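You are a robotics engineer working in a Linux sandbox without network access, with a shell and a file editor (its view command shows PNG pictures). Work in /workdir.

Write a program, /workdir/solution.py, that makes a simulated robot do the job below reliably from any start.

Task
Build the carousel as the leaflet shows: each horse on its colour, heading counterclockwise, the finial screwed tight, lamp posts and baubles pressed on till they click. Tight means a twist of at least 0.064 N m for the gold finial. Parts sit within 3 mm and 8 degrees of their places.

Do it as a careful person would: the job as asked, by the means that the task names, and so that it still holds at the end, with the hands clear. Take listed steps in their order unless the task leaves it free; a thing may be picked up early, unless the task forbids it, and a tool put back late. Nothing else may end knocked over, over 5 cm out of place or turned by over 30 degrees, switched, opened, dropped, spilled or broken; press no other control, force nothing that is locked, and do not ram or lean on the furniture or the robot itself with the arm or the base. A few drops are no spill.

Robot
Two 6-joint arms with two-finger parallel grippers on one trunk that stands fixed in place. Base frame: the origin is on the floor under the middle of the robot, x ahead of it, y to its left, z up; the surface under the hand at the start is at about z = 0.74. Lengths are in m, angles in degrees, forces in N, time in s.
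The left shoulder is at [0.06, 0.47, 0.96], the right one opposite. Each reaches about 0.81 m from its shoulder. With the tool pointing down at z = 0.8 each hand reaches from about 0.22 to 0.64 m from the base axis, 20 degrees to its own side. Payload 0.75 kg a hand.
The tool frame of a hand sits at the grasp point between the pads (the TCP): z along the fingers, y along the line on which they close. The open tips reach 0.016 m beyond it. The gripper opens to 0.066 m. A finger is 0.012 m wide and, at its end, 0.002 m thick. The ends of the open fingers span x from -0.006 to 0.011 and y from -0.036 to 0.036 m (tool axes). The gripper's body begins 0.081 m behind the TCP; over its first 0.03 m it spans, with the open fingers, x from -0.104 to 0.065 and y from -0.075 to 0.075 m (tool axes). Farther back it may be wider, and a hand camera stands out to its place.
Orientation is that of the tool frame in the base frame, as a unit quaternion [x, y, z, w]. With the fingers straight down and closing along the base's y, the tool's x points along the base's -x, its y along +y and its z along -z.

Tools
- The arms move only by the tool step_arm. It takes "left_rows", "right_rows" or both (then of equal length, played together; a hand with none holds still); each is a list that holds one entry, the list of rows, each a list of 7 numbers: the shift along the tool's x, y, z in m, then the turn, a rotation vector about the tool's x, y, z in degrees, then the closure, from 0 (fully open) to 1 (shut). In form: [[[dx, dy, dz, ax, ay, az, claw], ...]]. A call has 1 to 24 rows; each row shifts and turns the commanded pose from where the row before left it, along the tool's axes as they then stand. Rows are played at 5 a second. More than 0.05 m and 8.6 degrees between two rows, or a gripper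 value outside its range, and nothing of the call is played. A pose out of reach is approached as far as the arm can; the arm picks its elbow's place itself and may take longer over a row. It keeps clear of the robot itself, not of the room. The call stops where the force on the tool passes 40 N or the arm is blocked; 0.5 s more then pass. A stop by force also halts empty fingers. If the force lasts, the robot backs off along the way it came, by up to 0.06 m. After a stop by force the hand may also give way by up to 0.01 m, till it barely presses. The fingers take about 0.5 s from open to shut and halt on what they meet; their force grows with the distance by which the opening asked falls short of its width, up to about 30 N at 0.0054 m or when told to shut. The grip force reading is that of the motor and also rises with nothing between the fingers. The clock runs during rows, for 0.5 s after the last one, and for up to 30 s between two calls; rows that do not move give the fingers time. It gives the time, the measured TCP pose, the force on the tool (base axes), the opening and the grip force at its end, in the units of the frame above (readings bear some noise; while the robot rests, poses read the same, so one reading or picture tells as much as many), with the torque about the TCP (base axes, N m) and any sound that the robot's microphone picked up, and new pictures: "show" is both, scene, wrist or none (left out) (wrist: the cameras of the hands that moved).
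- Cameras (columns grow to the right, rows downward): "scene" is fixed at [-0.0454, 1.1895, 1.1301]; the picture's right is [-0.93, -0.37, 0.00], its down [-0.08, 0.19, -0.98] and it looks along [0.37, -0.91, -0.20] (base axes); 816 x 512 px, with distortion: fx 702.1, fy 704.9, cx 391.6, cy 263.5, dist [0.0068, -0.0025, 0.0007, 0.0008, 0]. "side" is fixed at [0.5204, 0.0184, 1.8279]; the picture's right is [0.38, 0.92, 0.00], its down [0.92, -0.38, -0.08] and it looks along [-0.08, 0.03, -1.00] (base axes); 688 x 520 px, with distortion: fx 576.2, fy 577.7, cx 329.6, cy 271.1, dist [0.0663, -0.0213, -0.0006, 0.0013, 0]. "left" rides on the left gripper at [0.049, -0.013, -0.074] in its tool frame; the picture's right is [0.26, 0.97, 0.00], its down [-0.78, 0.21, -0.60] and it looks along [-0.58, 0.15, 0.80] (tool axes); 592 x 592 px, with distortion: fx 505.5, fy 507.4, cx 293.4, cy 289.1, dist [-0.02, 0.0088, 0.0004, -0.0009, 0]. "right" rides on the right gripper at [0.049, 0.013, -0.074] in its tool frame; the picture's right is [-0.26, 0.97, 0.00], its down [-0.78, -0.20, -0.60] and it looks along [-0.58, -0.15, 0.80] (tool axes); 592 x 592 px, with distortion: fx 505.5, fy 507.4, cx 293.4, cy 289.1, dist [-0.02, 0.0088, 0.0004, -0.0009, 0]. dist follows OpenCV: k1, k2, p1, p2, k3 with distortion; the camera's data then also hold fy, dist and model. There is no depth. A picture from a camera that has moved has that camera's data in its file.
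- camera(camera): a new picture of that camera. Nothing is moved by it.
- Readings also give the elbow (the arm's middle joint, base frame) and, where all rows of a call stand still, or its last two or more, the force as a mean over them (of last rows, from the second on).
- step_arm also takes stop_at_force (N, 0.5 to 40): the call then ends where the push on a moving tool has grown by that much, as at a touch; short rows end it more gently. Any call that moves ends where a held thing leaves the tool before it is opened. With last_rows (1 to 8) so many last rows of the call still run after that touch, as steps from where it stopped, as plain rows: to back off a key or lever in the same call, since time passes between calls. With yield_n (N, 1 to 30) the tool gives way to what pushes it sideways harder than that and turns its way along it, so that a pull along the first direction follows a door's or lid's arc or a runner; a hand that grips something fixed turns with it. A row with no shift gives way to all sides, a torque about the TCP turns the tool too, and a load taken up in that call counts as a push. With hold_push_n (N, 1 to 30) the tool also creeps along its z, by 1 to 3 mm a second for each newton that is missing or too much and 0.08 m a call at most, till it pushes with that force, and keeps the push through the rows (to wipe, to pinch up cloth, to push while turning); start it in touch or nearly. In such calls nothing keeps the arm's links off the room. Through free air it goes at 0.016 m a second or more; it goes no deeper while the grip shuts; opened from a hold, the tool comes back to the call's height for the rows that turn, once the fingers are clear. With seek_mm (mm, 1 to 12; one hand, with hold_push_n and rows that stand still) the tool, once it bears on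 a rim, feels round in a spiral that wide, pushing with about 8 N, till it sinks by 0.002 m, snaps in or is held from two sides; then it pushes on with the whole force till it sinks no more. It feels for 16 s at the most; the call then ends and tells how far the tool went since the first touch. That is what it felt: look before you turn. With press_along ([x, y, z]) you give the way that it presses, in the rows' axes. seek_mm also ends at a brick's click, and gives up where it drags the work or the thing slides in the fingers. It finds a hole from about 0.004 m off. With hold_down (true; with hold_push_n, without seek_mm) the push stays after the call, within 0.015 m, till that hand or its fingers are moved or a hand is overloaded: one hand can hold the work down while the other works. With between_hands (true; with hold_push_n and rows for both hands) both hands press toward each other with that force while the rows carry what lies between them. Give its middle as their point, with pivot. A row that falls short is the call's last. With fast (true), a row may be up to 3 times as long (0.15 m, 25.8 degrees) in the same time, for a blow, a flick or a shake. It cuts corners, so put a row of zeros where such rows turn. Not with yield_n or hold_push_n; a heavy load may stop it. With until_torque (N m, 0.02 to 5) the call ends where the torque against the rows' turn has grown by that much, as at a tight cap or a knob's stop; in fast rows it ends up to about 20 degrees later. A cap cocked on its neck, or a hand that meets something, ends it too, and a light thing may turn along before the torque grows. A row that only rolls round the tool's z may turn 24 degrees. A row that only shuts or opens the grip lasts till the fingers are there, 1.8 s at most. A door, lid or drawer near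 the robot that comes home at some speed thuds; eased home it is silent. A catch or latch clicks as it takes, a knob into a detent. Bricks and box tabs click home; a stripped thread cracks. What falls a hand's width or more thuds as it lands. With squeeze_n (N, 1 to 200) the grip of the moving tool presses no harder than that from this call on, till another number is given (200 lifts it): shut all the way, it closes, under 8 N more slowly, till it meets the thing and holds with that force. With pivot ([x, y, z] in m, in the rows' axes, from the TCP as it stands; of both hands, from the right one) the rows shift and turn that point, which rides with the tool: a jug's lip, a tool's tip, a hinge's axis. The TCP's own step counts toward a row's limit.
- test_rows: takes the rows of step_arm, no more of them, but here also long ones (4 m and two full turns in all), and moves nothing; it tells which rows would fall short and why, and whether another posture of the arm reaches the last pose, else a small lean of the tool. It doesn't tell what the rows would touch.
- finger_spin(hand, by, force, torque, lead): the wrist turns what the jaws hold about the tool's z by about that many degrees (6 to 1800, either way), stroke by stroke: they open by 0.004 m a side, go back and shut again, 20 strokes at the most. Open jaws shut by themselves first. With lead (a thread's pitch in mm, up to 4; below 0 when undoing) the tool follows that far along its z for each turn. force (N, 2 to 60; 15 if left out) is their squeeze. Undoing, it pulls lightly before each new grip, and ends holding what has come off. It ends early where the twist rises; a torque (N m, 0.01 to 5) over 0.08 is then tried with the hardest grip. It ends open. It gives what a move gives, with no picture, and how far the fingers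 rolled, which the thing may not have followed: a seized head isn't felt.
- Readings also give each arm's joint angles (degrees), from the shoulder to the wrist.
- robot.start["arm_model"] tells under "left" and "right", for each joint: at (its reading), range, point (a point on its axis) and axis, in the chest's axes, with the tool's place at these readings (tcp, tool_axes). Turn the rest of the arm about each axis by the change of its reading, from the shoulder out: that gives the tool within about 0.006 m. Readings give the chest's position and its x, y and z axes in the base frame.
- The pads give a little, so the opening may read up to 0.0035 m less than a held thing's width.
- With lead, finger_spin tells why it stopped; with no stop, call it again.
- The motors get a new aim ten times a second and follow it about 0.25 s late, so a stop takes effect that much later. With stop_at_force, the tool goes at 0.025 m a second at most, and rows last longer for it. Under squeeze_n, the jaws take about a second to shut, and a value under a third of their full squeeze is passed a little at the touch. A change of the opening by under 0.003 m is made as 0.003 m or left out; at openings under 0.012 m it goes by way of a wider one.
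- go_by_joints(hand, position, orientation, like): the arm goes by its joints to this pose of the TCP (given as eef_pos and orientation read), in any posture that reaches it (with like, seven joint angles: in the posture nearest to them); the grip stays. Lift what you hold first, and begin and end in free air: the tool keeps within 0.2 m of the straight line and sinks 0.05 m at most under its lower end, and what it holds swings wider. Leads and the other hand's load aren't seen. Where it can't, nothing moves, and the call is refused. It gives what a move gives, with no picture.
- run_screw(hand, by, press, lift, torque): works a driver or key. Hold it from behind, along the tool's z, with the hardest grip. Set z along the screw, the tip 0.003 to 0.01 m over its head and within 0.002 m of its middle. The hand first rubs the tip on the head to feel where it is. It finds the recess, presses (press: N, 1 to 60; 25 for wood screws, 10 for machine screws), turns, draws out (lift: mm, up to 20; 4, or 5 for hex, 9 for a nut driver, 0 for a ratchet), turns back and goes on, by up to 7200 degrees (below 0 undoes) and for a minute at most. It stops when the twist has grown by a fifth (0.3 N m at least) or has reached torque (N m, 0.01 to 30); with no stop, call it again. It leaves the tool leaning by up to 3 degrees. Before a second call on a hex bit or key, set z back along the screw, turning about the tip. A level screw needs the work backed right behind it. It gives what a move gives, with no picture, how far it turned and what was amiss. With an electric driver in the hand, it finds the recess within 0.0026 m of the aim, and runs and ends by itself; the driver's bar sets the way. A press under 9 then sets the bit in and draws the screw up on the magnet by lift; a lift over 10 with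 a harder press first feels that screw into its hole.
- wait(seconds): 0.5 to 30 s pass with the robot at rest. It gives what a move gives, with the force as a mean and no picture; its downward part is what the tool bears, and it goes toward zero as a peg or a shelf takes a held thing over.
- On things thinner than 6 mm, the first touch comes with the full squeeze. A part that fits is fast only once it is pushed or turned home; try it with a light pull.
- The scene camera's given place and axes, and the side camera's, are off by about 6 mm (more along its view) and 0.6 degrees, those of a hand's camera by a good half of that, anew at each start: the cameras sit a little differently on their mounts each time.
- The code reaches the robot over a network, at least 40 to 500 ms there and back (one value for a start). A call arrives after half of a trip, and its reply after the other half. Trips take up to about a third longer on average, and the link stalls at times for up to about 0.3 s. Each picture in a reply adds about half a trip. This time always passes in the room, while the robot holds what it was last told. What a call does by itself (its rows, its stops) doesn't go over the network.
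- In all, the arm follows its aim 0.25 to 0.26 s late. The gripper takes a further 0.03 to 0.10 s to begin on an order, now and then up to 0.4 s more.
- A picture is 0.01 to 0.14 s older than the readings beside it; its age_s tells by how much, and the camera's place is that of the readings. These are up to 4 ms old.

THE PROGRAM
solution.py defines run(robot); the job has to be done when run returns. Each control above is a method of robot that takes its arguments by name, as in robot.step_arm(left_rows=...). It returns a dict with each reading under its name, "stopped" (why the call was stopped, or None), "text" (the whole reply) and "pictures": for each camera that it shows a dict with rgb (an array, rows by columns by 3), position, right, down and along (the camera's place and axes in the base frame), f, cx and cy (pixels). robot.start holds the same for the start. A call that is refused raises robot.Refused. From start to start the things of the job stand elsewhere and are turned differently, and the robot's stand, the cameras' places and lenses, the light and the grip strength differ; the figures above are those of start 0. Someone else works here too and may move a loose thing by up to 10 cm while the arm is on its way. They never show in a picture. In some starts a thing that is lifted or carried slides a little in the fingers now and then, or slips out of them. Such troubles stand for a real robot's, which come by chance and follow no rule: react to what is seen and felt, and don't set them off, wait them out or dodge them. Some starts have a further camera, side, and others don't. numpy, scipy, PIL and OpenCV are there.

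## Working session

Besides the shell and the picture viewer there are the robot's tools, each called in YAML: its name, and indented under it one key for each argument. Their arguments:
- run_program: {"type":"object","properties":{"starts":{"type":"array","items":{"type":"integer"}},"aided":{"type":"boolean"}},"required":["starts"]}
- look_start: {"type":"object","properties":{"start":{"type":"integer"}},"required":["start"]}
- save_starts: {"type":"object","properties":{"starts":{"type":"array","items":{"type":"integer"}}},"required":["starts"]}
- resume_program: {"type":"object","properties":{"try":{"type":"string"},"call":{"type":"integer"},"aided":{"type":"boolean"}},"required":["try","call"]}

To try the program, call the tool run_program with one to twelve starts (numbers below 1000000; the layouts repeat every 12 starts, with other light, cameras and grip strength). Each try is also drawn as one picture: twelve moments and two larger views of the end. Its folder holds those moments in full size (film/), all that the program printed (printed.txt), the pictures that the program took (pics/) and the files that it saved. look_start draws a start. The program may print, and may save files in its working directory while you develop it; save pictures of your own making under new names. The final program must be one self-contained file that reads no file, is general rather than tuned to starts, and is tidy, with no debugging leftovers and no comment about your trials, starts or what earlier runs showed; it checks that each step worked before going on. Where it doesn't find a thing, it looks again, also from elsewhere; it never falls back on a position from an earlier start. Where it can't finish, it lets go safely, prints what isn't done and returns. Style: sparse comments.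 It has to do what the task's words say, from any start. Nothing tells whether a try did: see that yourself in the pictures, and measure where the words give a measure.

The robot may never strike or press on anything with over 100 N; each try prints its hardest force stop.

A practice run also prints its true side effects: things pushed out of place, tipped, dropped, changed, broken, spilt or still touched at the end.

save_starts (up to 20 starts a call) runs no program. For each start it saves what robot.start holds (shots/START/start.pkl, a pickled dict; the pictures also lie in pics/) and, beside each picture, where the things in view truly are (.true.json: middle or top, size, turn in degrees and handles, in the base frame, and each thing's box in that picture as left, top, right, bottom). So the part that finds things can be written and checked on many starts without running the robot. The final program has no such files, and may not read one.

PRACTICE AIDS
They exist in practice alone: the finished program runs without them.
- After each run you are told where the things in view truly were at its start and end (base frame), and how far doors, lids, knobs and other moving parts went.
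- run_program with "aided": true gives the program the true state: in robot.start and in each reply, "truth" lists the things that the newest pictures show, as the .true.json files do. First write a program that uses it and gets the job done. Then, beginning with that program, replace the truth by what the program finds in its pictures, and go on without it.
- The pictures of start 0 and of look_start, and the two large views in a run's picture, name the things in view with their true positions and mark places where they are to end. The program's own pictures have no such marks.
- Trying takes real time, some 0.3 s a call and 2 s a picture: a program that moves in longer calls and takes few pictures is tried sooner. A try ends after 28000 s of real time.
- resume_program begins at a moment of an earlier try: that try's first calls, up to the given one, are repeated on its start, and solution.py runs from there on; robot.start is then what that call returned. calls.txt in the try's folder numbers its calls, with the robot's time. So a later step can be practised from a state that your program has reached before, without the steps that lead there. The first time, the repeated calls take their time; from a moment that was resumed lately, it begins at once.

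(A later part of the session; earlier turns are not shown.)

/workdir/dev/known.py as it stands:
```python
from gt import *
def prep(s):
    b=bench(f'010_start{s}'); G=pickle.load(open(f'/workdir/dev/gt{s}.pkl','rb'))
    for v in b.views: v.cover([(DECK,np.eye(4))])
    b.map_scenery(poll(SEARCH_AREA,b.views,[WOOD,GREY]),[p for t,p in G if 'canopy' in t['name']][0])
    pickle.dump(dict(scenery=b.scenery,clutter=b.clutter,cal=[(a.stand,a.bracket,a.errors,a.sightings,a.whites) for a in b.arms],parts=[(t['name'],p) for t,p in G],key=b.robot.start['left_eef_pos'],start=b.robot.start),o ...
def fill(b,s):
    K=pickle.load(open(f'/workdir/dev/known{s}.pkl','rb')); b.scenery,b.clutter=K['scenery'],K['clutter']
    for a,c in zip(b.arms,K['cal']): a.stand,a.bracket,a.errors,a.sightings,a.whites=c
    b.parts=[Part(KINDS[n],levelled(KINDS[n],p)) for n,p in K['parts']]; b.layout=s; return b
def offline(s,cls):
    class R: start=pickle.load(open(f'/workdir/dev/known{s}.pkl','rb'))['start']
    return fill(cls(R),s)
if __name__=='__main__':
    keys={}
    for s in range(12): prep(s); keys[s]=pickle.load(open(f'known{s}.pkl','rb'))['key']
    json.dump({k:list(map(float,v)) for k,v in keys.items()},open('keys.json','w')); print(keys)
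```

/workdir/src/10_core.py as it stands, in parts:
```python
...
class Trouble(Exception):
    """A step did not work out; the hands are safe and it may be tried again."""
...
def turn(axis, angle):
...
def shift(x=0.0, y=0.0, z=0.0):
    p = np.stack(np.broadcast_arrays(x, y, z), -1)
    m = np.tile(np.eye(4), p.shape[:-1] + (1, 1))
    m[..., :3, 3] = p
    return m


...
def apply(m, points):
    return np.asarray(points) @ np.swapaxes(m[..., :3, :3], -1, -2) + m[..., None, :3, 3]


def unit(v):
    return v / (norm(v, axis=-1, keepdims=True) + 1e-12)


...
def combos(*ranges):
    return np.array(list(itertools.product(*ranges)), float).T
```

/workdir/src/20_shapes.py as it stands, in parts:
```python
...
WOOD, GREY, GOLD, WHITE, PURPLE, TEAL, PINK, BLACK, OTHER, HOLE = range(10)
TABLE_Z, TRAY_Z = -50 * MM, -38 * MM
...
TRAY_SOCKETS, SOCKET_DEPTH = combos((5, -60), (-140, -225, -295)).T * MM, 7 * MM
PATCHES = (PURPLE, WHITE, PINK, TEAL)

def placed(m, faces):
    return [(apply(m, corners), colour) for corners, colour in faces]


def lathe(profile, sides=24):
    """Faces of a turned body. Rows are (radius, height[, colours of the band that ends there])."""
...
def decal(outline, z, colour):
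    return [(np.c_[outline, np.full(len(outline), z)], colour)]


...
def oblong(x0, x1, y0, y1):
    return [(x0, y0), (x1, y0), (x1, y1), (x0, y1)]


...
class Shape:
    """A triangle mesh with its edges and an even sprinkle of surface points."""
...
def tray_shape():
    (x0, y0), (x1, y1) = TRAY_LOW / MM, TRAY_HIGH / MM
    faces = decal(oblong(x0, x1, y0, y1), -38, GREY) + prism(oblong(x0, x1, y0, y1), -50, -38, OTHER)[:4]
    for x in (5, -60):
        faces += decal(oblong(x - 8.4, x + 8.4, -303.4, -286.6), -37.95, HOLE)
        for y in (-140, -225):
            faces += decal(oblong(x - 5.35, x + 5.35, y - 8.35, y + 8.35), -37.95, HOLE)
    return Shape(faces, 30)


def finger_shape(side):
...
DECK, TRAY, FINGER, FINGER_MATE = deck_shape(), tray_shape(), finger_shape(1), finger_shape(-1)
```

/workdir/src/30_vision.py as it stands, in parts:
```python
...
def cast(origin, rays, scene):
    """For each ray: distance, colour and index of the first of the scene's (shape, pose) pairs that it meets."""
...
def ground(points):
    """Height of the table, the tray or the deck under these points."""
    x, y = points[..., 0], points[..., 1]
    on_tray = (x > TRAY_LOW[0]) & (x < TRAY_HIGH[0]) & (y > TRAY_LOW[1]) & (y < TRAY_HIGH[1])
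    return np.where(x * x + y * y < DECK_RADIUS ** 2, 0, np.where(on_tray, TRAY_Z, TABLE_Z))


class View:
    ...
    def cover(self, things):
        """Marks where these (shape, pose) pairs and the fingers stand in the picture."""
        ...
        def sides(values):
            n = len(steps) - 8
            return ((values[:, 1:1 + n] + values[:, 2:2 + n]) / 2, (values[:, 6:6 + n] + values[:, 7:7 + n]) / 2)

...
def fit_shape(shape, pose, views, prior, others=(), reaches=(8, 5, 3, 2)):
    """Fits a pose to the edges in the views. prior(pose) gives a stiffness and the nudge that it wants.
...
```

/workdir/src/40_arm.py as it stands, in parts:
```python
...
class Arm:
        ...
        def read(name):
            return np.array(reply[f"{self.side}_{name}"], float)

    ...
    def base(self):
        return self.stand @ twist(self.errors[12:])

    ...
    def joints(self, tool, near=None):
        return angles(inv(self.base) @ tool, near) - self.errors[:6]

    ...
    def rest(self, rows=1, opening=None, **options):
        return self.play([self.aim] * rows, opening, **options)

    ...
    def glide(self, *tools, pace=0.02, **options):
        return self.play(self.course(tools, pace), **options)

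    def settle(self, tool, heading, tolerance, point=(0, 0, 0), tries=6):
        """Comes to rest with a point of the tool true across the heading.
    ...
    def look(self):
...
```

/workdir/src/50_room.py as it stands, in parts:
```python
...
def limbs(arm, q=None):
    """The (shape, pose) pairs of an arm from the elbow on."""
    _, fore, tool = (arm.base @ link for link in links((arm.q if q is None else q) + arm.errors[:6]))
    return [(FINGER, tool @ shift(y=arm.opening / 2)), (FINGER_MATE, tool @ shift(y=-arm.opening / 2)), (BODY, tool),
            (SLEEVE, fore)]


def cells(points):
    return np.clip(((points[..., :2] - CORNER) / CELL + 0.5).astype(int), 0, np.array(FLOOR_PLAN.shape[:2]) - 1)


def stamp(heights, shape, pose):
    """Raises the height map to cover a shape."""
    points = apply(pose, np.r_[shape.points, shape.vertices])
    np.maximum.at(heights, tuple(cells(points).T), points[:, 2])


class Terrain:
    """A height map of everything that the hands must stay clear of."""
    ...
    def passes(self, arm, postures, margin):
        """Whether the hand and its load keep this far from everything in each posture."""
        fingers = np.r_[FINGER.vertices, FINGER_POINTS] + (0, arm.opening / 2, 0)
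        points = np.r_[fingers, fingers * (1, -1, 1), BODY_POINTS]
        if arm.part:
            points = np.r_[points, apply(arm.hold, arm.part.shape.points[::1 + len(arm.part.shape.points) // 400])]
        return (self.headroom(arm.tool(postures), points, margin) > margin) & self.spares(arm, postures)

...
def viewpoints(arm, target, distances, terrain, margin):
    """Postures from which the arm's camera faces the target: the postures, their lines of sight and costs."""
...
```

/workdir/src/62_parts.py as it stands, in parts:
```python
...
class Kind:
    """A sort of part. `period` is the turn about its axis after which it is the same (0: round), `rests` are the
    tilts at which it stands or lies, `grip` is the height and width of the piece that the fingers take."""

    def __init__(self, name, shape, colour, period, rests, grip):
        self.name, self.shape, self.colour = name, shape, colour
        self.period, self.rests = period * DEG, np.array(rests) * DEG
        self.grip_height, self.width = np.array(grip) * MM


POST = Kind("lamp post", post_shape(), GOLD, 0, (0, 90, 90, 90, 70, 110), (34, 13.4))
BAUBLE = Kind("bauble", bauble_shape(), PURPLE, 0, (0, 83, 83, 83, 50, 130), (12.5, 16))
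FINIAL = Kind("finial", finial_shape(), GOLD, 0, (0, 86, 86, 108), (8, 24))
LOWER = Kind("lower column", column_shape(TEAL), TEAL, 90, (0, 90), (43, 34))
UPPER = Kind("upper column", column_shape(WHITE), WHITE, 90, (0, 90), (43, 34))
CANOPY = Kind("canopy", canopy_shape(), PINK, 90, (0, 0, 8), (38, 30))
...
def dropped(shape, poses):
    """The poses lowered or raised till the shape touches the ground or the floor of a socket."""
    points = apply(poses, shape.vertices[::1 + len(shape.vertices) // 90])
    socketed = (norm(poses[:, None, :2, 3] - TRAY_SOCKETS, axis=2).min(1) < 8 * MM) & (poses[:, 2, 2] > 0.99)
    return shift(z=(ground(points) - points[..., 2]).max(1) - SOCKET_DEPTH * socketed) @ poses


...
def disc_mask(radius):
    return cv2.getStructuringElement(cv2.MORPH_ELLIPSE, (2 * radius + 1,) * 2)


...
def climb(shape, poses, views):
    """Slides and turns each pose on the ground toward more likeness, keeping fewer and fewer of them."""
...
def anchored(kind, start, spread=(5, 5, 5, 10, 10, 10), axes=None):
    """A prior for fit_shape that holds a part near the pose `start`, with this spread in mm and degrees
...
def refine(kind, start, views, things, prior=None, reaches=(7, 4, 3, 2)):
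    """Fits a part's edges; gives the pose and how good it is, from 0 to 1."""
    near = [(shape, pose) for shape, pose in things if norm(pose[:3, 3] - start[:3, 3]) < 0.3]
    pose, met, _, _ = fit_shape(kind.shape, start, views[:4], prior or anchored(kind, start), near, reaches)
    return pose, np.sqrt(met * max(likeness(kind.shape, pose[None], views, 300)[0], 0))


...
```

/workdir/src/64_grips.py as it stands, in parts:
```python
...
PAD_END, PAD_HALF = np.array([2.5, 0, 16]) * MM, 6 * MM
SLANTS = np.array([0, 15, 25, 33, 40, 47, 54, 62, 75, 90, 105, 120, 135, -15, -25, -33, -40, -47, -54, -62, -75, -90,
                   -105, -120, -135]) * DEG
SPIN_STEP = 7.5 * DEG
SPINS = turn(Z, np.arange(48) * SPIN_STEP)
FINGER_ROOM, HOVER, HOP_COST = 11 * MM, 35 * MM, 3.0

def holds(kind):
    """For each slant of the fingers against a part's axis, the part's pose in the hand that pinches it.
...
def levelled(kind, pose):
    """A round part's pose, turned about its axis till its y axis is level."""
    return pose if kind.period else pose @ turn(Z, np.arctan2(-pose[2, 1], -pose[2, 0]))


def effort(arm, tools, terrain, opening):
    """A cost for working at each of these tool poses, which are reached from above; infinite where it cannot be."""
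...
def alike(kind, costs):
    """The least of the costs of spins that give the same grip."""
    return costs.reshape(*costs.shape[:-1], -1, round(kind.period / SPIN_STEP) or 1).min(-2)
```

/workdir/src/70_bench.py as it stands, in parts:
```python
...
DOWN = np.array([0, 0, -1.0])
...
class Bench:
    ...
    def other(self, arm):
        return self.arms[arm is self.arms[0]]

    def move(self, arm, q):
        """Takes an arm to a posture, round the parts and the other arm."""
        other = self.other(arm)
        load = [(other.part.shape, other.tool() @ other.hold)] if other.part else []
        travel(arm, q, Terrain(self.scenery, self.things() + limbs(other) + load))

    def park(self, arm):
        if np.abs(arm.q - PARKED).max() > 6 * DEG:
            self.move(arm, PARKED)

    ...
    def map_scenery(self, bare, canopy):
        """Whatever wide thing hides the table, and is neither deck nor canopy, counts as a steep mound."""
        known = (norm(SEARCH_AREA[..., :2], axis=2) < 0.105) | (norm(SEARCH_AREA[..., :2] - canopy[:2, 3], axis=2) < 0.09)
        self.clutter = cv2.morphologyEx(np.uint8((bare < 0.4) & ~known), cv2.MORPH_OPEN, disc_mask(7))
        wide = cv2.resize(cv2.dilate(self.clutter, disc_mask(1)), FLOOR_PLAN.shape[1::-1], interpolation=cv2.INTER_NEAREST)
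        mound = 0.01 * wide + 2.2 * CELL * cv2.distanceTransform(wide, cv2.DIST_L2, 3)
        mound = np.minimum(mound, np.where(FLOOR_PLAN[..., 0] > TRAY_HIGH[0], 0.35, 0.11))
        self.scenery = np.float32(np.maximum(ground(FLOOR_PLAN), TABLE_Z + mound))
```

```bash
cd /workdir
python3 - <<'E'
s=open('src/20_shapes.py').read()
s=s.replace("PATCHES = (PURPLE","TRAY_PEGS = [(80, y) for y in (-130, -180, -230, -280)] + [(102, y) for y in (139, 191, 243, 295)] + [(-15, 295)]\nPATCHES = (PURPLE")
s=s.replace("""            faces += decal(oblong(x - 5.35, x + 5.35, y - 8.35, y + 8.35), -37.95, HOLE)
    return Shape(faces, 30)""","""            faces += decal(oblong(x - 5.35, x + 5.35, y - 8.35, y + 8.35), -37.95, HOLE)
    for x, y in TRAY_PEGS:
        faces += placed(shift(x, y, -38), lathe([(1.8, 0), (1.8, 4, OTHER), (0, 4)], 8))
    return Shape(faces, 30)""")
open('src/20_shapes.py','w').write(s)
s=open('src/70_bench.py').read()
s=s.replace("""        self.scenery = np.float32(np.maximum(ground(FLOOR_PLAN), TABLE_Z + mound))
""","""        self.scenery = np.float32(np.maximum(ground(FLOOR_PLAN), TABLE_Z + mound))
        stamp(self.scenery, TRAY, np.eye(4))
""")
open('src/70_bench.py','w').write(s)
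s=open('src/62_parts.py').read()
s=s.replace('''tilts at which it stands or lies, `grip` is the height and width of the piece that the fingers take."""

    def __init__(self, name, shape, colour, period, rests, grip):''','''tilts at which it stands or lies, `grip` is the height and width of the piece that the fingers take, and
    `pinches` are heights, widths and greatest skews of grips that do for moving it."""

    def __init__(self, name, shape, colour, period, rests, grip, pinches=()):''')
s=s.replace("        self.grip_height, self.width = np.array(grip) * MM\n","        self.grip_height, self.width = np.array(grip) * MM\n        self.pinches = np.reshape(pinches, (-1, 3)) * (MM, MM, DEG)\n")
s=s.replace("(34, 13.4))","(34, 13.4),\n            [(4, 13.6, 25), (32, 13.4, 25), (38, 13.4, 25)])").replace("(12.5, 16))","(12.5, 16), [(14.3, 16.3, 90)])").replace("(8, 24))","(8, 24), [(6, 24, 25), (22, 15.6, 30)])")
s=s.replace("(0, 90), (43, 34))","(0, 90), (43, 34), [(20, 34, 15), (38, 34, 15)])").replace("(0, 90), (36, 34))","(0, 90), (36, 34), [(22, 34, 15), (40, 34, 15)])")
open('src/62_parts.py','w').write(s)
E
cat >> src/64_grips.py <<'E'


def symmetries(kind):
    return SPINS[::round(kind.period / SPIN_STEP) or 1]


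def any_grip(part, arm, terrain):
    """The best grip of any attitude that does for moving a part: its cost, the tool's pose and the opening."""
    azimuth, lean, spin = combos(range(0, 360, 10), range(0, 60, 5), range(0, 360, 10)) * DEG
    attitudes = turn(Z, azimuth) @ turn(Y, np.pi - lean) @ turn(Z, spin)
    attitudes = attitudes[np.abs(attitudes[:, 2, 1]) < 0.4]
    skews = np.arcsin(np.abs(attitudes[:, :3, 1] @ part.pose[:3, 2]))
    best = np.inf, None, None
    for height, width, greatest in part.kind.pinches:
        for least, most in ((0, 8 * DEG), (8 * DEG, min(greatest, 30 * DEG)), (30 * DEG, greatest)):
            chosen = (skews >= least) & (skews <= most)
            opening = width + 8 * MM + 15 * MM * np.sin(most)
            for depth, penalty in ((10.5, 0), (13, 0.5)) if chosen.any() else ():
                tools = shift(*apply(part.pose, [(0, 0, height)])[0]) @ attitudes[chosen] @ shift(-PAD_END[0], 0, -depth * MM)
                costs = effort(arm, tools, terrain, opening) + penalty + 2 * np.minimum(skews[chosen], 0.6) + 3 * np.abs(
                    tools[:, 2, 1]) + 0.5 * tools[:, 2, 2] + 0.5
                if costs.min() < best[0]:
                    best = costs.min(), tools[costs.argmin()], opening
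    return best


def resting_places(part, arms, terrain):
    """Poses on free, level ground near either arm and between them, in which a part can be put down."""
    heights = terrain.heights
    level = np.abs(heights - ground(FLOOR_PLAN)) + cv2.morphologyEx(heights, cv2.MORPH_GRADIENT, disc_mask(1)) < MM
    level[tuple(cells(TRAY_SOCKETS).T)] = False
    room = CELL * cv2.distanceTransform(np.uint8(level & (heights < -0.02)), cv2.DIST_L2, 3)
    spare = room - (part.shape.radius if abs(part.pose[2, 2]) < 0.8 or part.kind is CANOPY else 15 * MM)
    fair = np.where(spare > 8 * MM, np.minimum(spare, 0.045), -9)
    off = np.array([np.abs(norm(FLOOR_PLAN - arm.base[:2, 3], axis=2) - 0.48) for arm in arms])
    centre = norm(FLOOR_PLAN - (-0.1, 0), axis=2)
    kind, places = part.kind, []
    attitudes = list(turn(Z, np.arange(0, kind.period or 1e-6, 30 * DEG)))
    if abs(part.pose[2, 2]) < 0.8 and len(kind.rests) > 1:
        spin = np.arctan2(part.pose[2, 1], -part.pose[2, 0])
        attitudes += list(turn(Z, np.arange(0, 360, 30) * DEG) @ turn(Y, kind.rests[1]) @ turn(Z, spin))
    for remoteness in (*off, off.max(0)):
        score = fair - 0.3 * remoteness - 0.03 * centre
        spot = FLOOR_PLAN[np.unravel_index(score.argmax(), score.shape)]
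        if score.max() > -1:
            places += list(dropped(part.shape, shift(*spot) @ np.array(attitudes) @ shift(z=-part.shape.middle[2])))
    return np.array(places).reshape(-1, 4, 4)


class Route:
    """The cheapest way to get a part to one of the goals, by putting it down and taking it anew where need be."""

    def __init__(self, part, goals, arms, terrain):
        self.part, self.goals, self.arms, self.terrain = part, goals, arms, terrain
        kind = part.kind
        self.places = resting_places(part, arms, terrain)
        rests = alike(kind, self.table(self.places, FINGER_ROOM))
        self.ahead = alike(kind, self.table(goals, RELEASE_ROOM)).min(1) + kind.slant_costs[:, None]
        fragile = (self.places[:, 2, 2] > 0.9) * (kind is POST) * 2.0
        for _ in range(3):
            self.worth = (rests + self.ahead[:, None]).min((0, 2, 3), initial=np.inf) + HOP_COST + fragile
            self.ahead = np.minimum(self.ahead, (rests + self.worth[:, None, None]).min(1, initial=np.inf))

    def table(self, poses, room):
        """The effort for each arm, pose, slant and spin."""
        tools = poses[:, None, None] @ SPINS @ inv(holds(self.part.kind))[:, None]
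        return np.array([effort(arm, tools, self.terrain, self.part.kind.width + room) for arm in self.arms])

    def first_grip(self):
        """The cost of the way, the arm, its pose at the part and its opening."""
        part, kind = self.part, self.part.kind
        pose, options = levelled(kind, part.pose), []
        for room, penalty in ((FINGER_ROOM, 0), (7 * MM, 0.7)):
            costs = self.table(pose[None], room)[:, 0] + np.tile(self.ahead, len(SPINS) // self.ahead.shape[2])
            tools = pose @ SPINS @ inv(holds(kind))[:, None]
            costs += 6 * np.abs(tools[..., 2, 1]) + penalty
            side, slant, spin = np.unravel_index(costs.argmin(), costs.shape)
            options.append((costs.min(), self.arms[side], tools[slant, spin], kind.width + room))
        onward = self.worth.min(initial=np.inf) + 0.5
        if min(option[0] for option in options) > onward + 0.5:
            for arm in self.arms:
                cost, tool, opening = any_grip(part, arm, self.terrain)
                options.append((cost + onward, arm, tool, opening))
        return min(options, key=lambda option: option[0])

    def best(self, arm, poses, room, extra=0.0, spins=None):
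        """Of these poses for the part in the hand and their equals, the cheapest: its cost, index and pose."""
        poses = poses[:, None] @ (symmetries(self.part.kind) if spins is None else spins)
        costs = effort(arm, poses @ inv(arm.hold), self.terrain, arm.opening + room) + np.reshape(extra, (-1, 1))
        index = np.unravel_index(costs.argmin(), costs.shape)
        return costs[index], index[0], poses[index]
E
python3 - <<'E'
s=open('/workdir/src/64_grips.py').read()
s=s.replace("FINGER_ROOM, HOVER, HOP_COST = 11 * MM, 35 * MM, 3.0","FINGER_ROOM, RELEASE_ROOM, HOVER, HOP_COST = 11 * MM, 5 * MM, 35 * MM, 3.0")
s=s.replace("kind.slant_costs[:, None]","SLANT_COSTS[:, None]").replace("SPIN_STEP = 7.5","SLANT_COSTS = np.where(np.abs(SLANTS) > 80 * DEG, np.inf, 0.5 * SLANTS ** 2)\nSPIN_STEP = 7.5")
open('/workdir/src/64_grips.py','w').write(s)
E
cat > src/80_hands.py <<'E'

# ---------------------------------------------------------------- picking up and putting down

UP = -DOWN
RESTING_SPREAD, HELD_SPREAD = (6, 6, 1.5, 4, 4, 15), (3, 0.5, 3, 3, 10, 3)


def raised(pose, height):
    return shift(z=height) @ pose


class Hands(Bench):
    """Picks parts up, measures how they sit in the hand and puts them down."""

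    def sighted(self, part, views):
        """Where these views show a part that lay at about its known pose, or None."""
        things = self.things(part)
        for view in views:
            view.cover(things)
        starts = [part.pose, climb(part.shape, part.pose[None], views)[0][0]]
        pose, quality = max((refine(part.kind, start, views, things, anchored(part.kind, start, RESTING_SPREAD),
                                    (12, 7, 4, 3, 2)) for start in starts), key=lambda fit: fit[1])
        return pose if quality > 0.45 else None

    def lookout(self, arm, tool):
        """A posture short of a grip from which the camera sees the part."""
        tools = raised(tool @ shift(z=-0.04), np.arange(0.01, 0.1, 0.01))
        q = arm.joints(tools, arm.joints(tool))
        free = self.terrain().passes(arm, q, 12 * MM) & (norm(arm.tool(q) - tools, axis=(1, 2)) < 0.02)
        if not free.any():
            raise Trouble("there is no room above the part")
        return q[free.argmax()]

    def grasp(self, arm, part, tool, opening):
        """Takes the part with this pose of the hand, corrected by a close look, and lifts it."""
        self.park(self.other(arm))
        arm.rest(2, FULL_OPENING)
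        self.move(arm, self.lookout(arm, tool))
        pose = self.sighted(part, [arm.look()])
        if pose is None:
            part.pose = None
            raise Trouble(f"the {part.kind.name} is not where it was")
        grip = inv(part.pose) @ tool
        tool, part.pose = pose @ grip, pose
        above = max(arm.tool()[2, 3] - tool[2, 3], 0.02)
        arm.glide(raised(tool, above), raised(tool, 5 * MM), opening=opening)
        arm.settle(tool, DOWN, 0.8 * MM, PAD_END, 3)
        hold = inv(arm.tool()) @ part.pose
        arm.rest(5, 0)
        arm.part, arm.hold, part.pose = part, shift(y=-(hold @ shift(z=part.kind.grip_height))[1, 3]) @ hold, None
        arm.glide(raised(arm.tool(), above))
        self.feel_hold(arm)

    def held_prior(self, arm, tool):
        return anchored(arm.part.kind, tool @ arm.hold, HELD_SPREAD, tool @ shift(PAD_END[0], 0, 10 * MM))

    def feel_hold(self, arm):
        """Measures with the hand's own camera how the part sits between the fingers."""
        view, tool = arm.look(), arm.tool()
        view.cover([])
        pose, quality = refine(arm.part.kind, tool @ arm.hold, [view], [], self.held_prior(arm, tool), (16, 10, 6, 4, 3))
        arm.hold = inv(tool) @ pose
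        return quality

    def put_down(self, arm, pose):
        tool, part = pose @ inv(arm.hold), arm.part
        self.move(arm, arm.joints(raised(tool, HOVER), arm.joints(tool)))
        arm.glide(raised(tool, 8 * MM))
        arm.settle(raised(tool, 3 * MM), DOWN, 1.5 * MM, arm.hold[:3, 3], 2)
        arm.glide(raised(tool, -2 * MM), pace=2.5 * MM)
        self.let_go(arm, pose, FINGER_ROOM)

    def let_go(self, arm, pose, room):
        tool = arm.tool()
        arm.rest(3, arm.opening + room + 2 * MM)
        arm.part.pose, arm.part, arm.hold = pose, None, None
        arm.glide(raised(tool, HOVER), pace=0.01)

    def fetch(self, part, goals):
        """Ends with the part in a hand that can bring it to one of the goals; gives the arm and that goal."""
        for _ in range(5):
            route = Route(part, goals, self.arms, self.terrain(part))
            cost, arm, tool, opening = route.first_grip()
            if not np.isfinite(cost):
                raise Trouble(f"no hand gets at the {part.kind.name}")
            self.grasp(arm, part, tool, opening)
            direct, _, goal = route.best(arm, goals, RELEASE_ROOM)
            onward, _, place = route.best(arm, route.places, FINGER_ROOM, route.worth)
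            if direct <= onward + 1:
                return arm, goal
            self.put_down(arm, place)
        raise Trouble(f"the {part.kind.name} does not come into a useful grip")

    def watch_posts(self, watcher, points, count=2):
        """Postures from which the free arm's camera sees these points from different sides."""
        worker = self.other(watcher)
        blockers = self.things() + limbs(worker)
        terrain = Terrain(self.scenery, blockers + ([(worker.part.shape, worker.tool() @ worker.hold)] if worker.part else []))
        middle = points.mean(0)
        q, sights, cost = viewpoints(watcher, middle, (0.15, 0.18, 0.22, 0.27), terrain, 22 * MM)
        if not len(q):
            raise Trouble(f"the {watcher.side} camera cannot be brought there")
        eyes = (watcher.tool(q) @ watcher.mount)[:, :3, 3]
        hidden = np.mean([cast(p, unit(eyes - p), blockers)[0] < norm(eyes - p, axis=1) for p in points], 0)
        cost = 0.3 * cost + 8 * hidden + 10 * norm(eyes - middle, axis=1) + 8 * (sights[:, 2] + 0.5) ** 2
        if count == 1:
            return q[[cost.argmin()]]
        level = unit(sights[:, :2])
        pairs = cost + cost[:, None] + 4 * (level @ level.T) ** 2 + 0.1 * norm(q - q[:, None], axis=2)
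        return q[list(np.unravel_index(pairs.argmin(), pairs.shape))]

    def witness(self, watcher, target, pose):
        """A picture of the other hand's work, its camera's pose set right by the target at this pose."""
        worker, view = self.other(watcher), watcher.look()
        view.screens += limbs(worker)[:3]
        others = [thing for thing in self.things() if thing[0] is not target]
        load = [(worker.part.shape, worker.tool() @ worker.hold)] if worker.part else []
        stiffness = np.diag(np.repeat([1 / (1.5 * MM), 1 / (0.5 * DEG)], 3) ** 2)
        seen, met, _, _ = fit_shape(target, pose, [view], lambda p: (stiffness, gap(p, pose)), others + load, (8, 5, 3, 2, 2))
        view.pose, view.met = pose @ inv(seen) @ view.pose, met
        view.screens = [(shape, pose @ inv(seen) @ p) for shape, p in view.screens]
        view.cover([])
        return view

    def measure_hold(self, arm, views):
        tool = arm.tool()
        prior = anchored(arm.part.kind, tool @ arm.hold, (3, 3, 3, 5, 5, 5))
        pose, quality = refine(arm.part.kind, tool @ arm.hold, views, self.things(), prior, (10, 6, 4, 3, 2, 2))
        arm.hold = inv(tool) @ pose
        return quality
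E
cd dev; python3 known.py >/dev/null; cat > t23.py <<'E'
from known import *
def desc(tool): 
    z=tool[:3,2]; return 'az %d lean %d roll %d cam%s'%(np.arctan2(z[1],z[0])/DEG,np.arccos(-z[2])/DEG,np.arcsin(tool[2,1])/DEG,'over' if tool[2,0]>0 else 'under')
if __name__=='__main__':
  for s in map(int,sys.argv[1:]):
    b=offline(s,Hands)
    for p in b.parts:
        if p.kind is POST:
            t=time.process_time(); r=Route(p,np.array([shift(.047,y) for y in (.047,-.047)]),b.arms,b.terrain(p)); t1=time.process_time(); c,a,tool,o=r.first_grip()
            print(s,b.parts.index(p),np.round(p.pose[:3,3]/MM),'%.1f'%c,a.side,tool is not None and desc(tool),o,'t %.1f %.1f'%(t1-t,time.process_time()-t1))
    print(r.places[::13,:3,3]/MM,r.worth)
E
python3 t23.py 0 4
```

```text
0 1 [ 111. -156.  -29.] inf left az 145 lean 112 roll 0 camover 0.024399999999999998 t 0.9 0.1
0 2 [  61. -172.  -31.] 3.9 right az 69 lean 15 roll 0 camunder 0.024399999999999998 t 0.9 0.0
0 3 [102. 106. -31.] 2.6 left az 16 lean 15 roll 0 camover 0.0204 t 0.8 0.0
0 4 [  72. -269.  -32.] 0.8 right az -33 lean 27 roll 0 camover 0.024399999999999998 t 0.8 0.0
[[-237.   -53.   -50. ]
 [-228.  -147.5  -50. ]
 [-282.   -98.   -50. ]] [5.03 6.24 3.86 3.24 3.24 3.24 3.34 3.44 3.35 3.52 3.86 3.79 6.24 5.03 6.24 5.01 6.24 3.86 3.39 3.34 3.44 3.4  6.24 6.24 6.24 6.24 5.03 4.86 3.59 3.34 3.24 4.18 6.24 6.24 6.24 3.86 3.4  3.4  3.4 ]
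4 1 [ 119. -167.  -29.] 5.7 right az 39 lean 25 roll -23 camunder 0.023687596514400982 t 0.8 0.2
4 2 [108. -46. -31.] 2.5 right az 68 lean 36 roll 0 camunder 0.024399999999999998 t 0.9 0.0
4 3 [  93. -227.  -31.] 4.2 right az 10 lean 29 roll 0 camunder 0.024399999999999998 t 0.8 0.0
4 4 [  92. -279.  -31.] 2.4 right az 72 lean 28 roll -7 camunder 0.024399999999999998 t 0.8 0.0
[[-181.5   85.   -50. ]
 [-262.5  -30.5  -50. ]
 [-277.5    4.   -50. ]] [5.1  3.59 3.44 3.34 3.24 3.24 3.24 3.24 3.24 3.44 3.59 3.34 3.86 5.1  3.86 4.32 3.24 3.24 3.59 4.59 6.24 3.86 3.24 3.24 6.24 6.24 5.1  3.59 3.24 3.24 3.24 4.21 6.24 6.24 6.24 3.86 3.24 3.59 6.24]
```

```bash
cd /workdir && ls -la . src dev
```

```text
.:
total 56
drwxr-xr-x 10 agent agent 4096 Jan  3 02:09 .
drwxr-xr-x 22 root  root  4096 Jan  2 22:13 ..
drwxr-xr-x  2 agent agent 4096 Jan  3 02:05 __pycache__
drwxr-xr-x  3 agent agent 4096 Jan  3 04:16 dev
-rw-r--r--  1 agent agent 1165 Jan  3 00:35 mont.py
drwxr-xr-x  2 agent agent 4096 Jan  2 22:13 pics
drwxr-xr-x 30 agent agent 4096 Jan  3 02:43 runs
drwxr-xr-x 34 agent agent 4096 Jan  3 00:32 shots
-rw-r--r--  1 agent agent  401 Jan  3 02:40 solution.py
drwxr-xr-x  2 agent agent 4096 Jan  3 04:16 src
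drwxr-xr-x  3 agent agent 4096 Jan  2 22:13 start0
drwxr-xr-x  2 agent agent 4096 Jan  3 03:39 v

dev:
total 255956
drwxr-xr-x  3 agent agent      4096 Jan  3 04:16 .
drwxr-xr-x 10 agent agent      4096 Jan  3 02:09 ..
drwxr-xr-x  2 agent agent      4096 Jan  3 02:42 __pycache__
-rw-r--r--  1 agent agent      1249 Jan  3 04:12 a.txt
-rw-r--r--  1 agent agent      1088 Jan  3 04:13 b.txt
-rw-r--r--  1 agent agent 140003313 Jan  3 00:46 cal004.pkl
-rw-r--r--  1 agent agent   1189406 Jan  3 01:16 cal004b.pkl
-rw-r--r--  1 agent agent      1049 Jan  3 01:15 cal1.py
-rw-r--r--  1 agent agent      2591 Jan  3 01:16 cal2.py
-rw-r--r--  1 agent agent      2773 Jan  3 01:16 cal3.py
-rw-r--r--  1 agent agent       104 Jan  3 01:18 cal4.py
-rw-r--r--  1 agent agent       641 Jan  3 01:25 calarm.py
-rw-r--r--  1 agent agent      1534 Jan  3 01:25 calx.pkl
-rw-r--r--  1 agent agent      1354 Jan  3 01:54 carve.py
-rw-r--r--  1 agent agent       625 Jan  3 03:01 closeups.py
-rw-r--r--  1 agent agent      3865 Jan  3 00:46 deck0.py
-rw-r--r--  1 agent agent      3165 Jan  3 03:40 det0.pkl
-rw-r--r--  1 agent agent      3165 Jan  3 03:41 det1.pkl
-rw-r--r--  1 agent agent      3165 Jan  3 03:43 det10.pkl
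-rw-r--r--  1 agent agent      3165 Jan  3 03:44 det11.pkl
-rw-r--r--  1 agent agent      3165 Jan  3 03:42 det2.pkl
-rw-r--r--  1 agent agent      3165 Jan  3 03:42 det3.pkl
-rw-r--r--  1 agent agent      2969 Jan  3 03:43 det4.pkl
-rw-r--r--  1 agent agent      3165 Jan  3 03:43 det5.pkl
-rw-r--r--  1 agent agent      3165 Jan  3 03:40 det6.pkl
-rw-r--r--  1 agent agent      3165 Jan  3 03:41 det7.pkl
-rw-r--r--  1 agent agent      3165 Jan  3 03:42 det8.pkl
-rw-r--r--  1 agent agent      3165 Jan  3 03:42 det9.pkl
-rw-r--r--  1 agent agent      1926 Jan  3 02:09 exp.py
-rw-r--r--  1 agent agent     84837 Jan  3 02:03 fr.pkl
-rw-r--r--  1 agent agent       858 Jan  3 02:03 fr1.py
-rw-r--r--  1 agent agent      1699 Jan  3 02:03 fr2.py
-rw-r--r--  1 agent agent       514 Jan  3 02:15 fr3.py
-rw-r--r--  1 agent agent       901 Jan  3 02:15 fr4.py
-rw-r--r--  1 agent agent      2104 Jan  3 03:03 gt.py
-rw-r--r--  1 agent agent      5653 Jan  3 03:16 gt0.pkl
-rw-r--r--  1 agent agent      5653 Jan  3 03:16 gt1.pkl
-rw-r--r--  1 agent agent      5653 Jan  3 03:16 gt10.pkl
-rw-r--r--  1 agent agent      5653 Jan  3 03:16 gt11.pkl
-rw-r--r--  1 agent agent      5653 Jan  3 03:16 gt2.pkl
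-rw-r--r--  1 agent agent      5653 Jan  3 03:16 gt3.pkl
-rw-r--r--  1 agent agent      5653 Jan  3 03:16 gt4.pkl
-rw-r--r--  1 agent agent      5653 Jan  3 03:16 gt5.pkl
-rw-r--r--  1 agent agent      5653 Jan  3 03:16 gt6.pkl
-rw-r--r--  1 agent agent      5653 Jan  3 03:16 gt7.pkl
-rw-r--r--  1 agent agent      5653 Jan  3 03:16 gt8.pkl
-rw-r--r--  1 agent agent      5653 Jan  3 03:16 gt9.pkl
-rw-r--r--  1 agent agent      4964 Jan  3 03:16 gtc0.pkl
-rw-r--r--  1 agent agent      5310 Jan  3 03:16 gtc1.pkl
-rw-r--r--  1 agent agent       367 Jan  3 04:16 keys.json
-rw-r--r--  1 agent agent      2328 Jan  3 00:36 kin.py
-rw-r--r--  1 agent agent      1175 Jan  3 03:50 known.py
-rw-r--r--  1 agent agent   7089253 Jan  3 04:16 known0.pkl
-rw-r--r--  1 agent agent   7089252 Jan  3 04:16 known1.pkl
-rw-r--r--  1 agent agent   7089255 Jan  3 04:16 known10.pkl
-rw-r--r--  1 agent agent   7089261 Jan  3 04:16 known11.pkl
-rw-r--r--  1 agent agent   7089261 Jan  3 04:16 known2.pkl
-rw-r--r--  1 agent agent   7089255 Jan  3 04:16 known3.pkl
-rw-r--r--  1 agent agent   7089260 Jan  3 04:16 known4.pkl
-rw-r--r--  1 agent agent   7089262 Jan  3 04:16 known5.pkl
-rw-r--r--  1 agent agent   7089255 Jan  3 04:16 known6.pkl
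-rw-r--r--  1 agent agent   7089264 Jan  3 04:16 known7.pkl
-rw-r--r--  1 agent agent   7089256 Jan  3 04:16 known8.pkl
-rw-r--r--  1 agent agent   7089262 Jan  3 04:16 known9.pkl
-rw-r--r--  1 agent agent      1134 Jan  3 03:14 lab.py
-rw-r--r--  1 agent agent       914 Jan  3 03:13 lab2.py
-rw-r--r--  1 agent agent       695 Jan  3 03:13 lab3.py
-rw-r--r--  1 agent agent      1325 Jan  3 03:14 lab4.py
-rw-r--r--  1 agent agent  14783728 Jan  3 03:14 labA.npy
-rw-r--r--  1 agent agent  14759392 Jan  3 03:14 labB.npy
-rw-r--r--  1 agent agent      1305 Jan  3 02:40 lib.py
-rw-r--r--  1 agent agent       611 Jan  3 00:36 logr.py
-rw-r--r--  1 agent agent      2626 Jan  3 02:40 mock.py
-rw-r--r--  1 agent agent       494 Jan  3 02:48 o0.txt
-rw-r--r--  1 agent agent       521 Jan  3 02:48 o1.txt
-rw-r--r--  1 agent agent       470 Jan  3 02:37 oldviews.py
-rw-r--r--  1 agent agent       956 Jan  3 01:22 prof.py
-rw-r--r--  1 agent agent      1339 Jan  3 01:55 prof2.py
-rw-r--r--  1 agent agent       917 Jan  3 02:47 replay.py
-rw-r--r--  1 agent agent      1175 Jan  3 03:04 sf.py
-rw-r--r--  1 agent agent      2462 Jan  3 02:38 shapefit.py
-rw-r--r--  1 agent agent       325 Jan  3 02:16 t1.py
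-rw-r--r--  1 agent agent      1470 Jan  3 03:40 t10.py
-rw-r--r--  1 agent agent       323 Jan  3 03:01 t11.py
-rw-r--r--  1 agent agent       707 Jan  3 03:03 t12.py
-rw-r--r--  1 agent agent       799 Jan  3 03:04 t13.py
-rw-r--r--  1 agent agent       885 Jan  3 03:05 t14.py
-rw-r--r--  1 agent agent       739 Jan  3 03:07 t15.py
-rw-r--r--  1 agent agent      1998 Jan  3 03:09 t16.py
-rw-r--r--  1 agent agent       638 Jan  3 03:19 t17.py
-rw-r--r--  1 agent agent      1377 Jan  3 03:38 t18.py
-rw-r--r--  1 agent agent       840 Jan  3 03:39 t19.py
-rw-r--r--  1 agent agent       853 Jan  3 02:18 t2.py
-rw-r--r--  1 agent agent      1533 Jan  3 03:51 t20.py
-rw-r--r--  1 agent agent      2118 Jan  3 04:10 t21.py
-rw-r--r--  1 agent agent      2583 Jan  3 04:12 t22.py
-rw-r--r--  1 agent agent       697 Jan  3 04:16 t23.py
-rw-r--r--  1 agent agent       574 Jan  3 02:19 t3.py
-rw-r--r--  1 agent agent       316 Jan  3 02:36 t4.py
-rw-r--r--  1 agent agent       781 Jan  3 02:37 t5.py
-rw-r--r--  1 agent agent       685 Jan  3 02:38 t6.py
-rw-r--r--  1 agent agent      1463 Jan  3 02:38 t7.py
-rw-r--r--  1 agent agent       221 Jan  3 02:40 t8.py
-rw-r--r--  1 agent agent       588 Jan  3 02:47 t9.py
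-rw-r--r--  1 agent agent      1134 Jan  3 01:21 tray0.py
-rw-r--r--  1 agent agent      1534 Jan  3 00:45 vis0.py
-rw-r--r--  1 agent agent   5760128 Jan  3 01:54 vox.npy

src:
total 100
drwxr-xr-x  2 agent agent  4096 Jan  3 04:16 .
drwxr-xr-x 10 agent agent  4096 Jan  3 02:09 ..
-rw-r--r--  1 agent agent  2426 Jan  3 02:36 10_core.py
-rw-r--r--  1 agent agent  8335 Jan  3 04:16 20_shapes.py
-rw-r--r--  1 agent agent 13434 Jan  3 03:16 30_vision.py
-rw-r--r--  1 agent agent 11549 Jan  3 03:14 40_arm.py
-rw-r--r--  1 agent agent  6004 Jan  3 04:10 50_room.py
-rw-r--r--  1 agent agent  2074 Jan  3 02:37 60_deck.py
-rw-r--r--  1 agent agent  9400 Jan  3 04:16 62_parts.py
-rw-r--r--  1 agent agent  7569 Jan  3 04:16 64_grips.py
-rw-r--r--  1 agent agent  4936 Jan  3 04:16 70_bench.py
-rw-r--r--  1 agent agent  6517 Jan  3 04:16 80_hands.py
```

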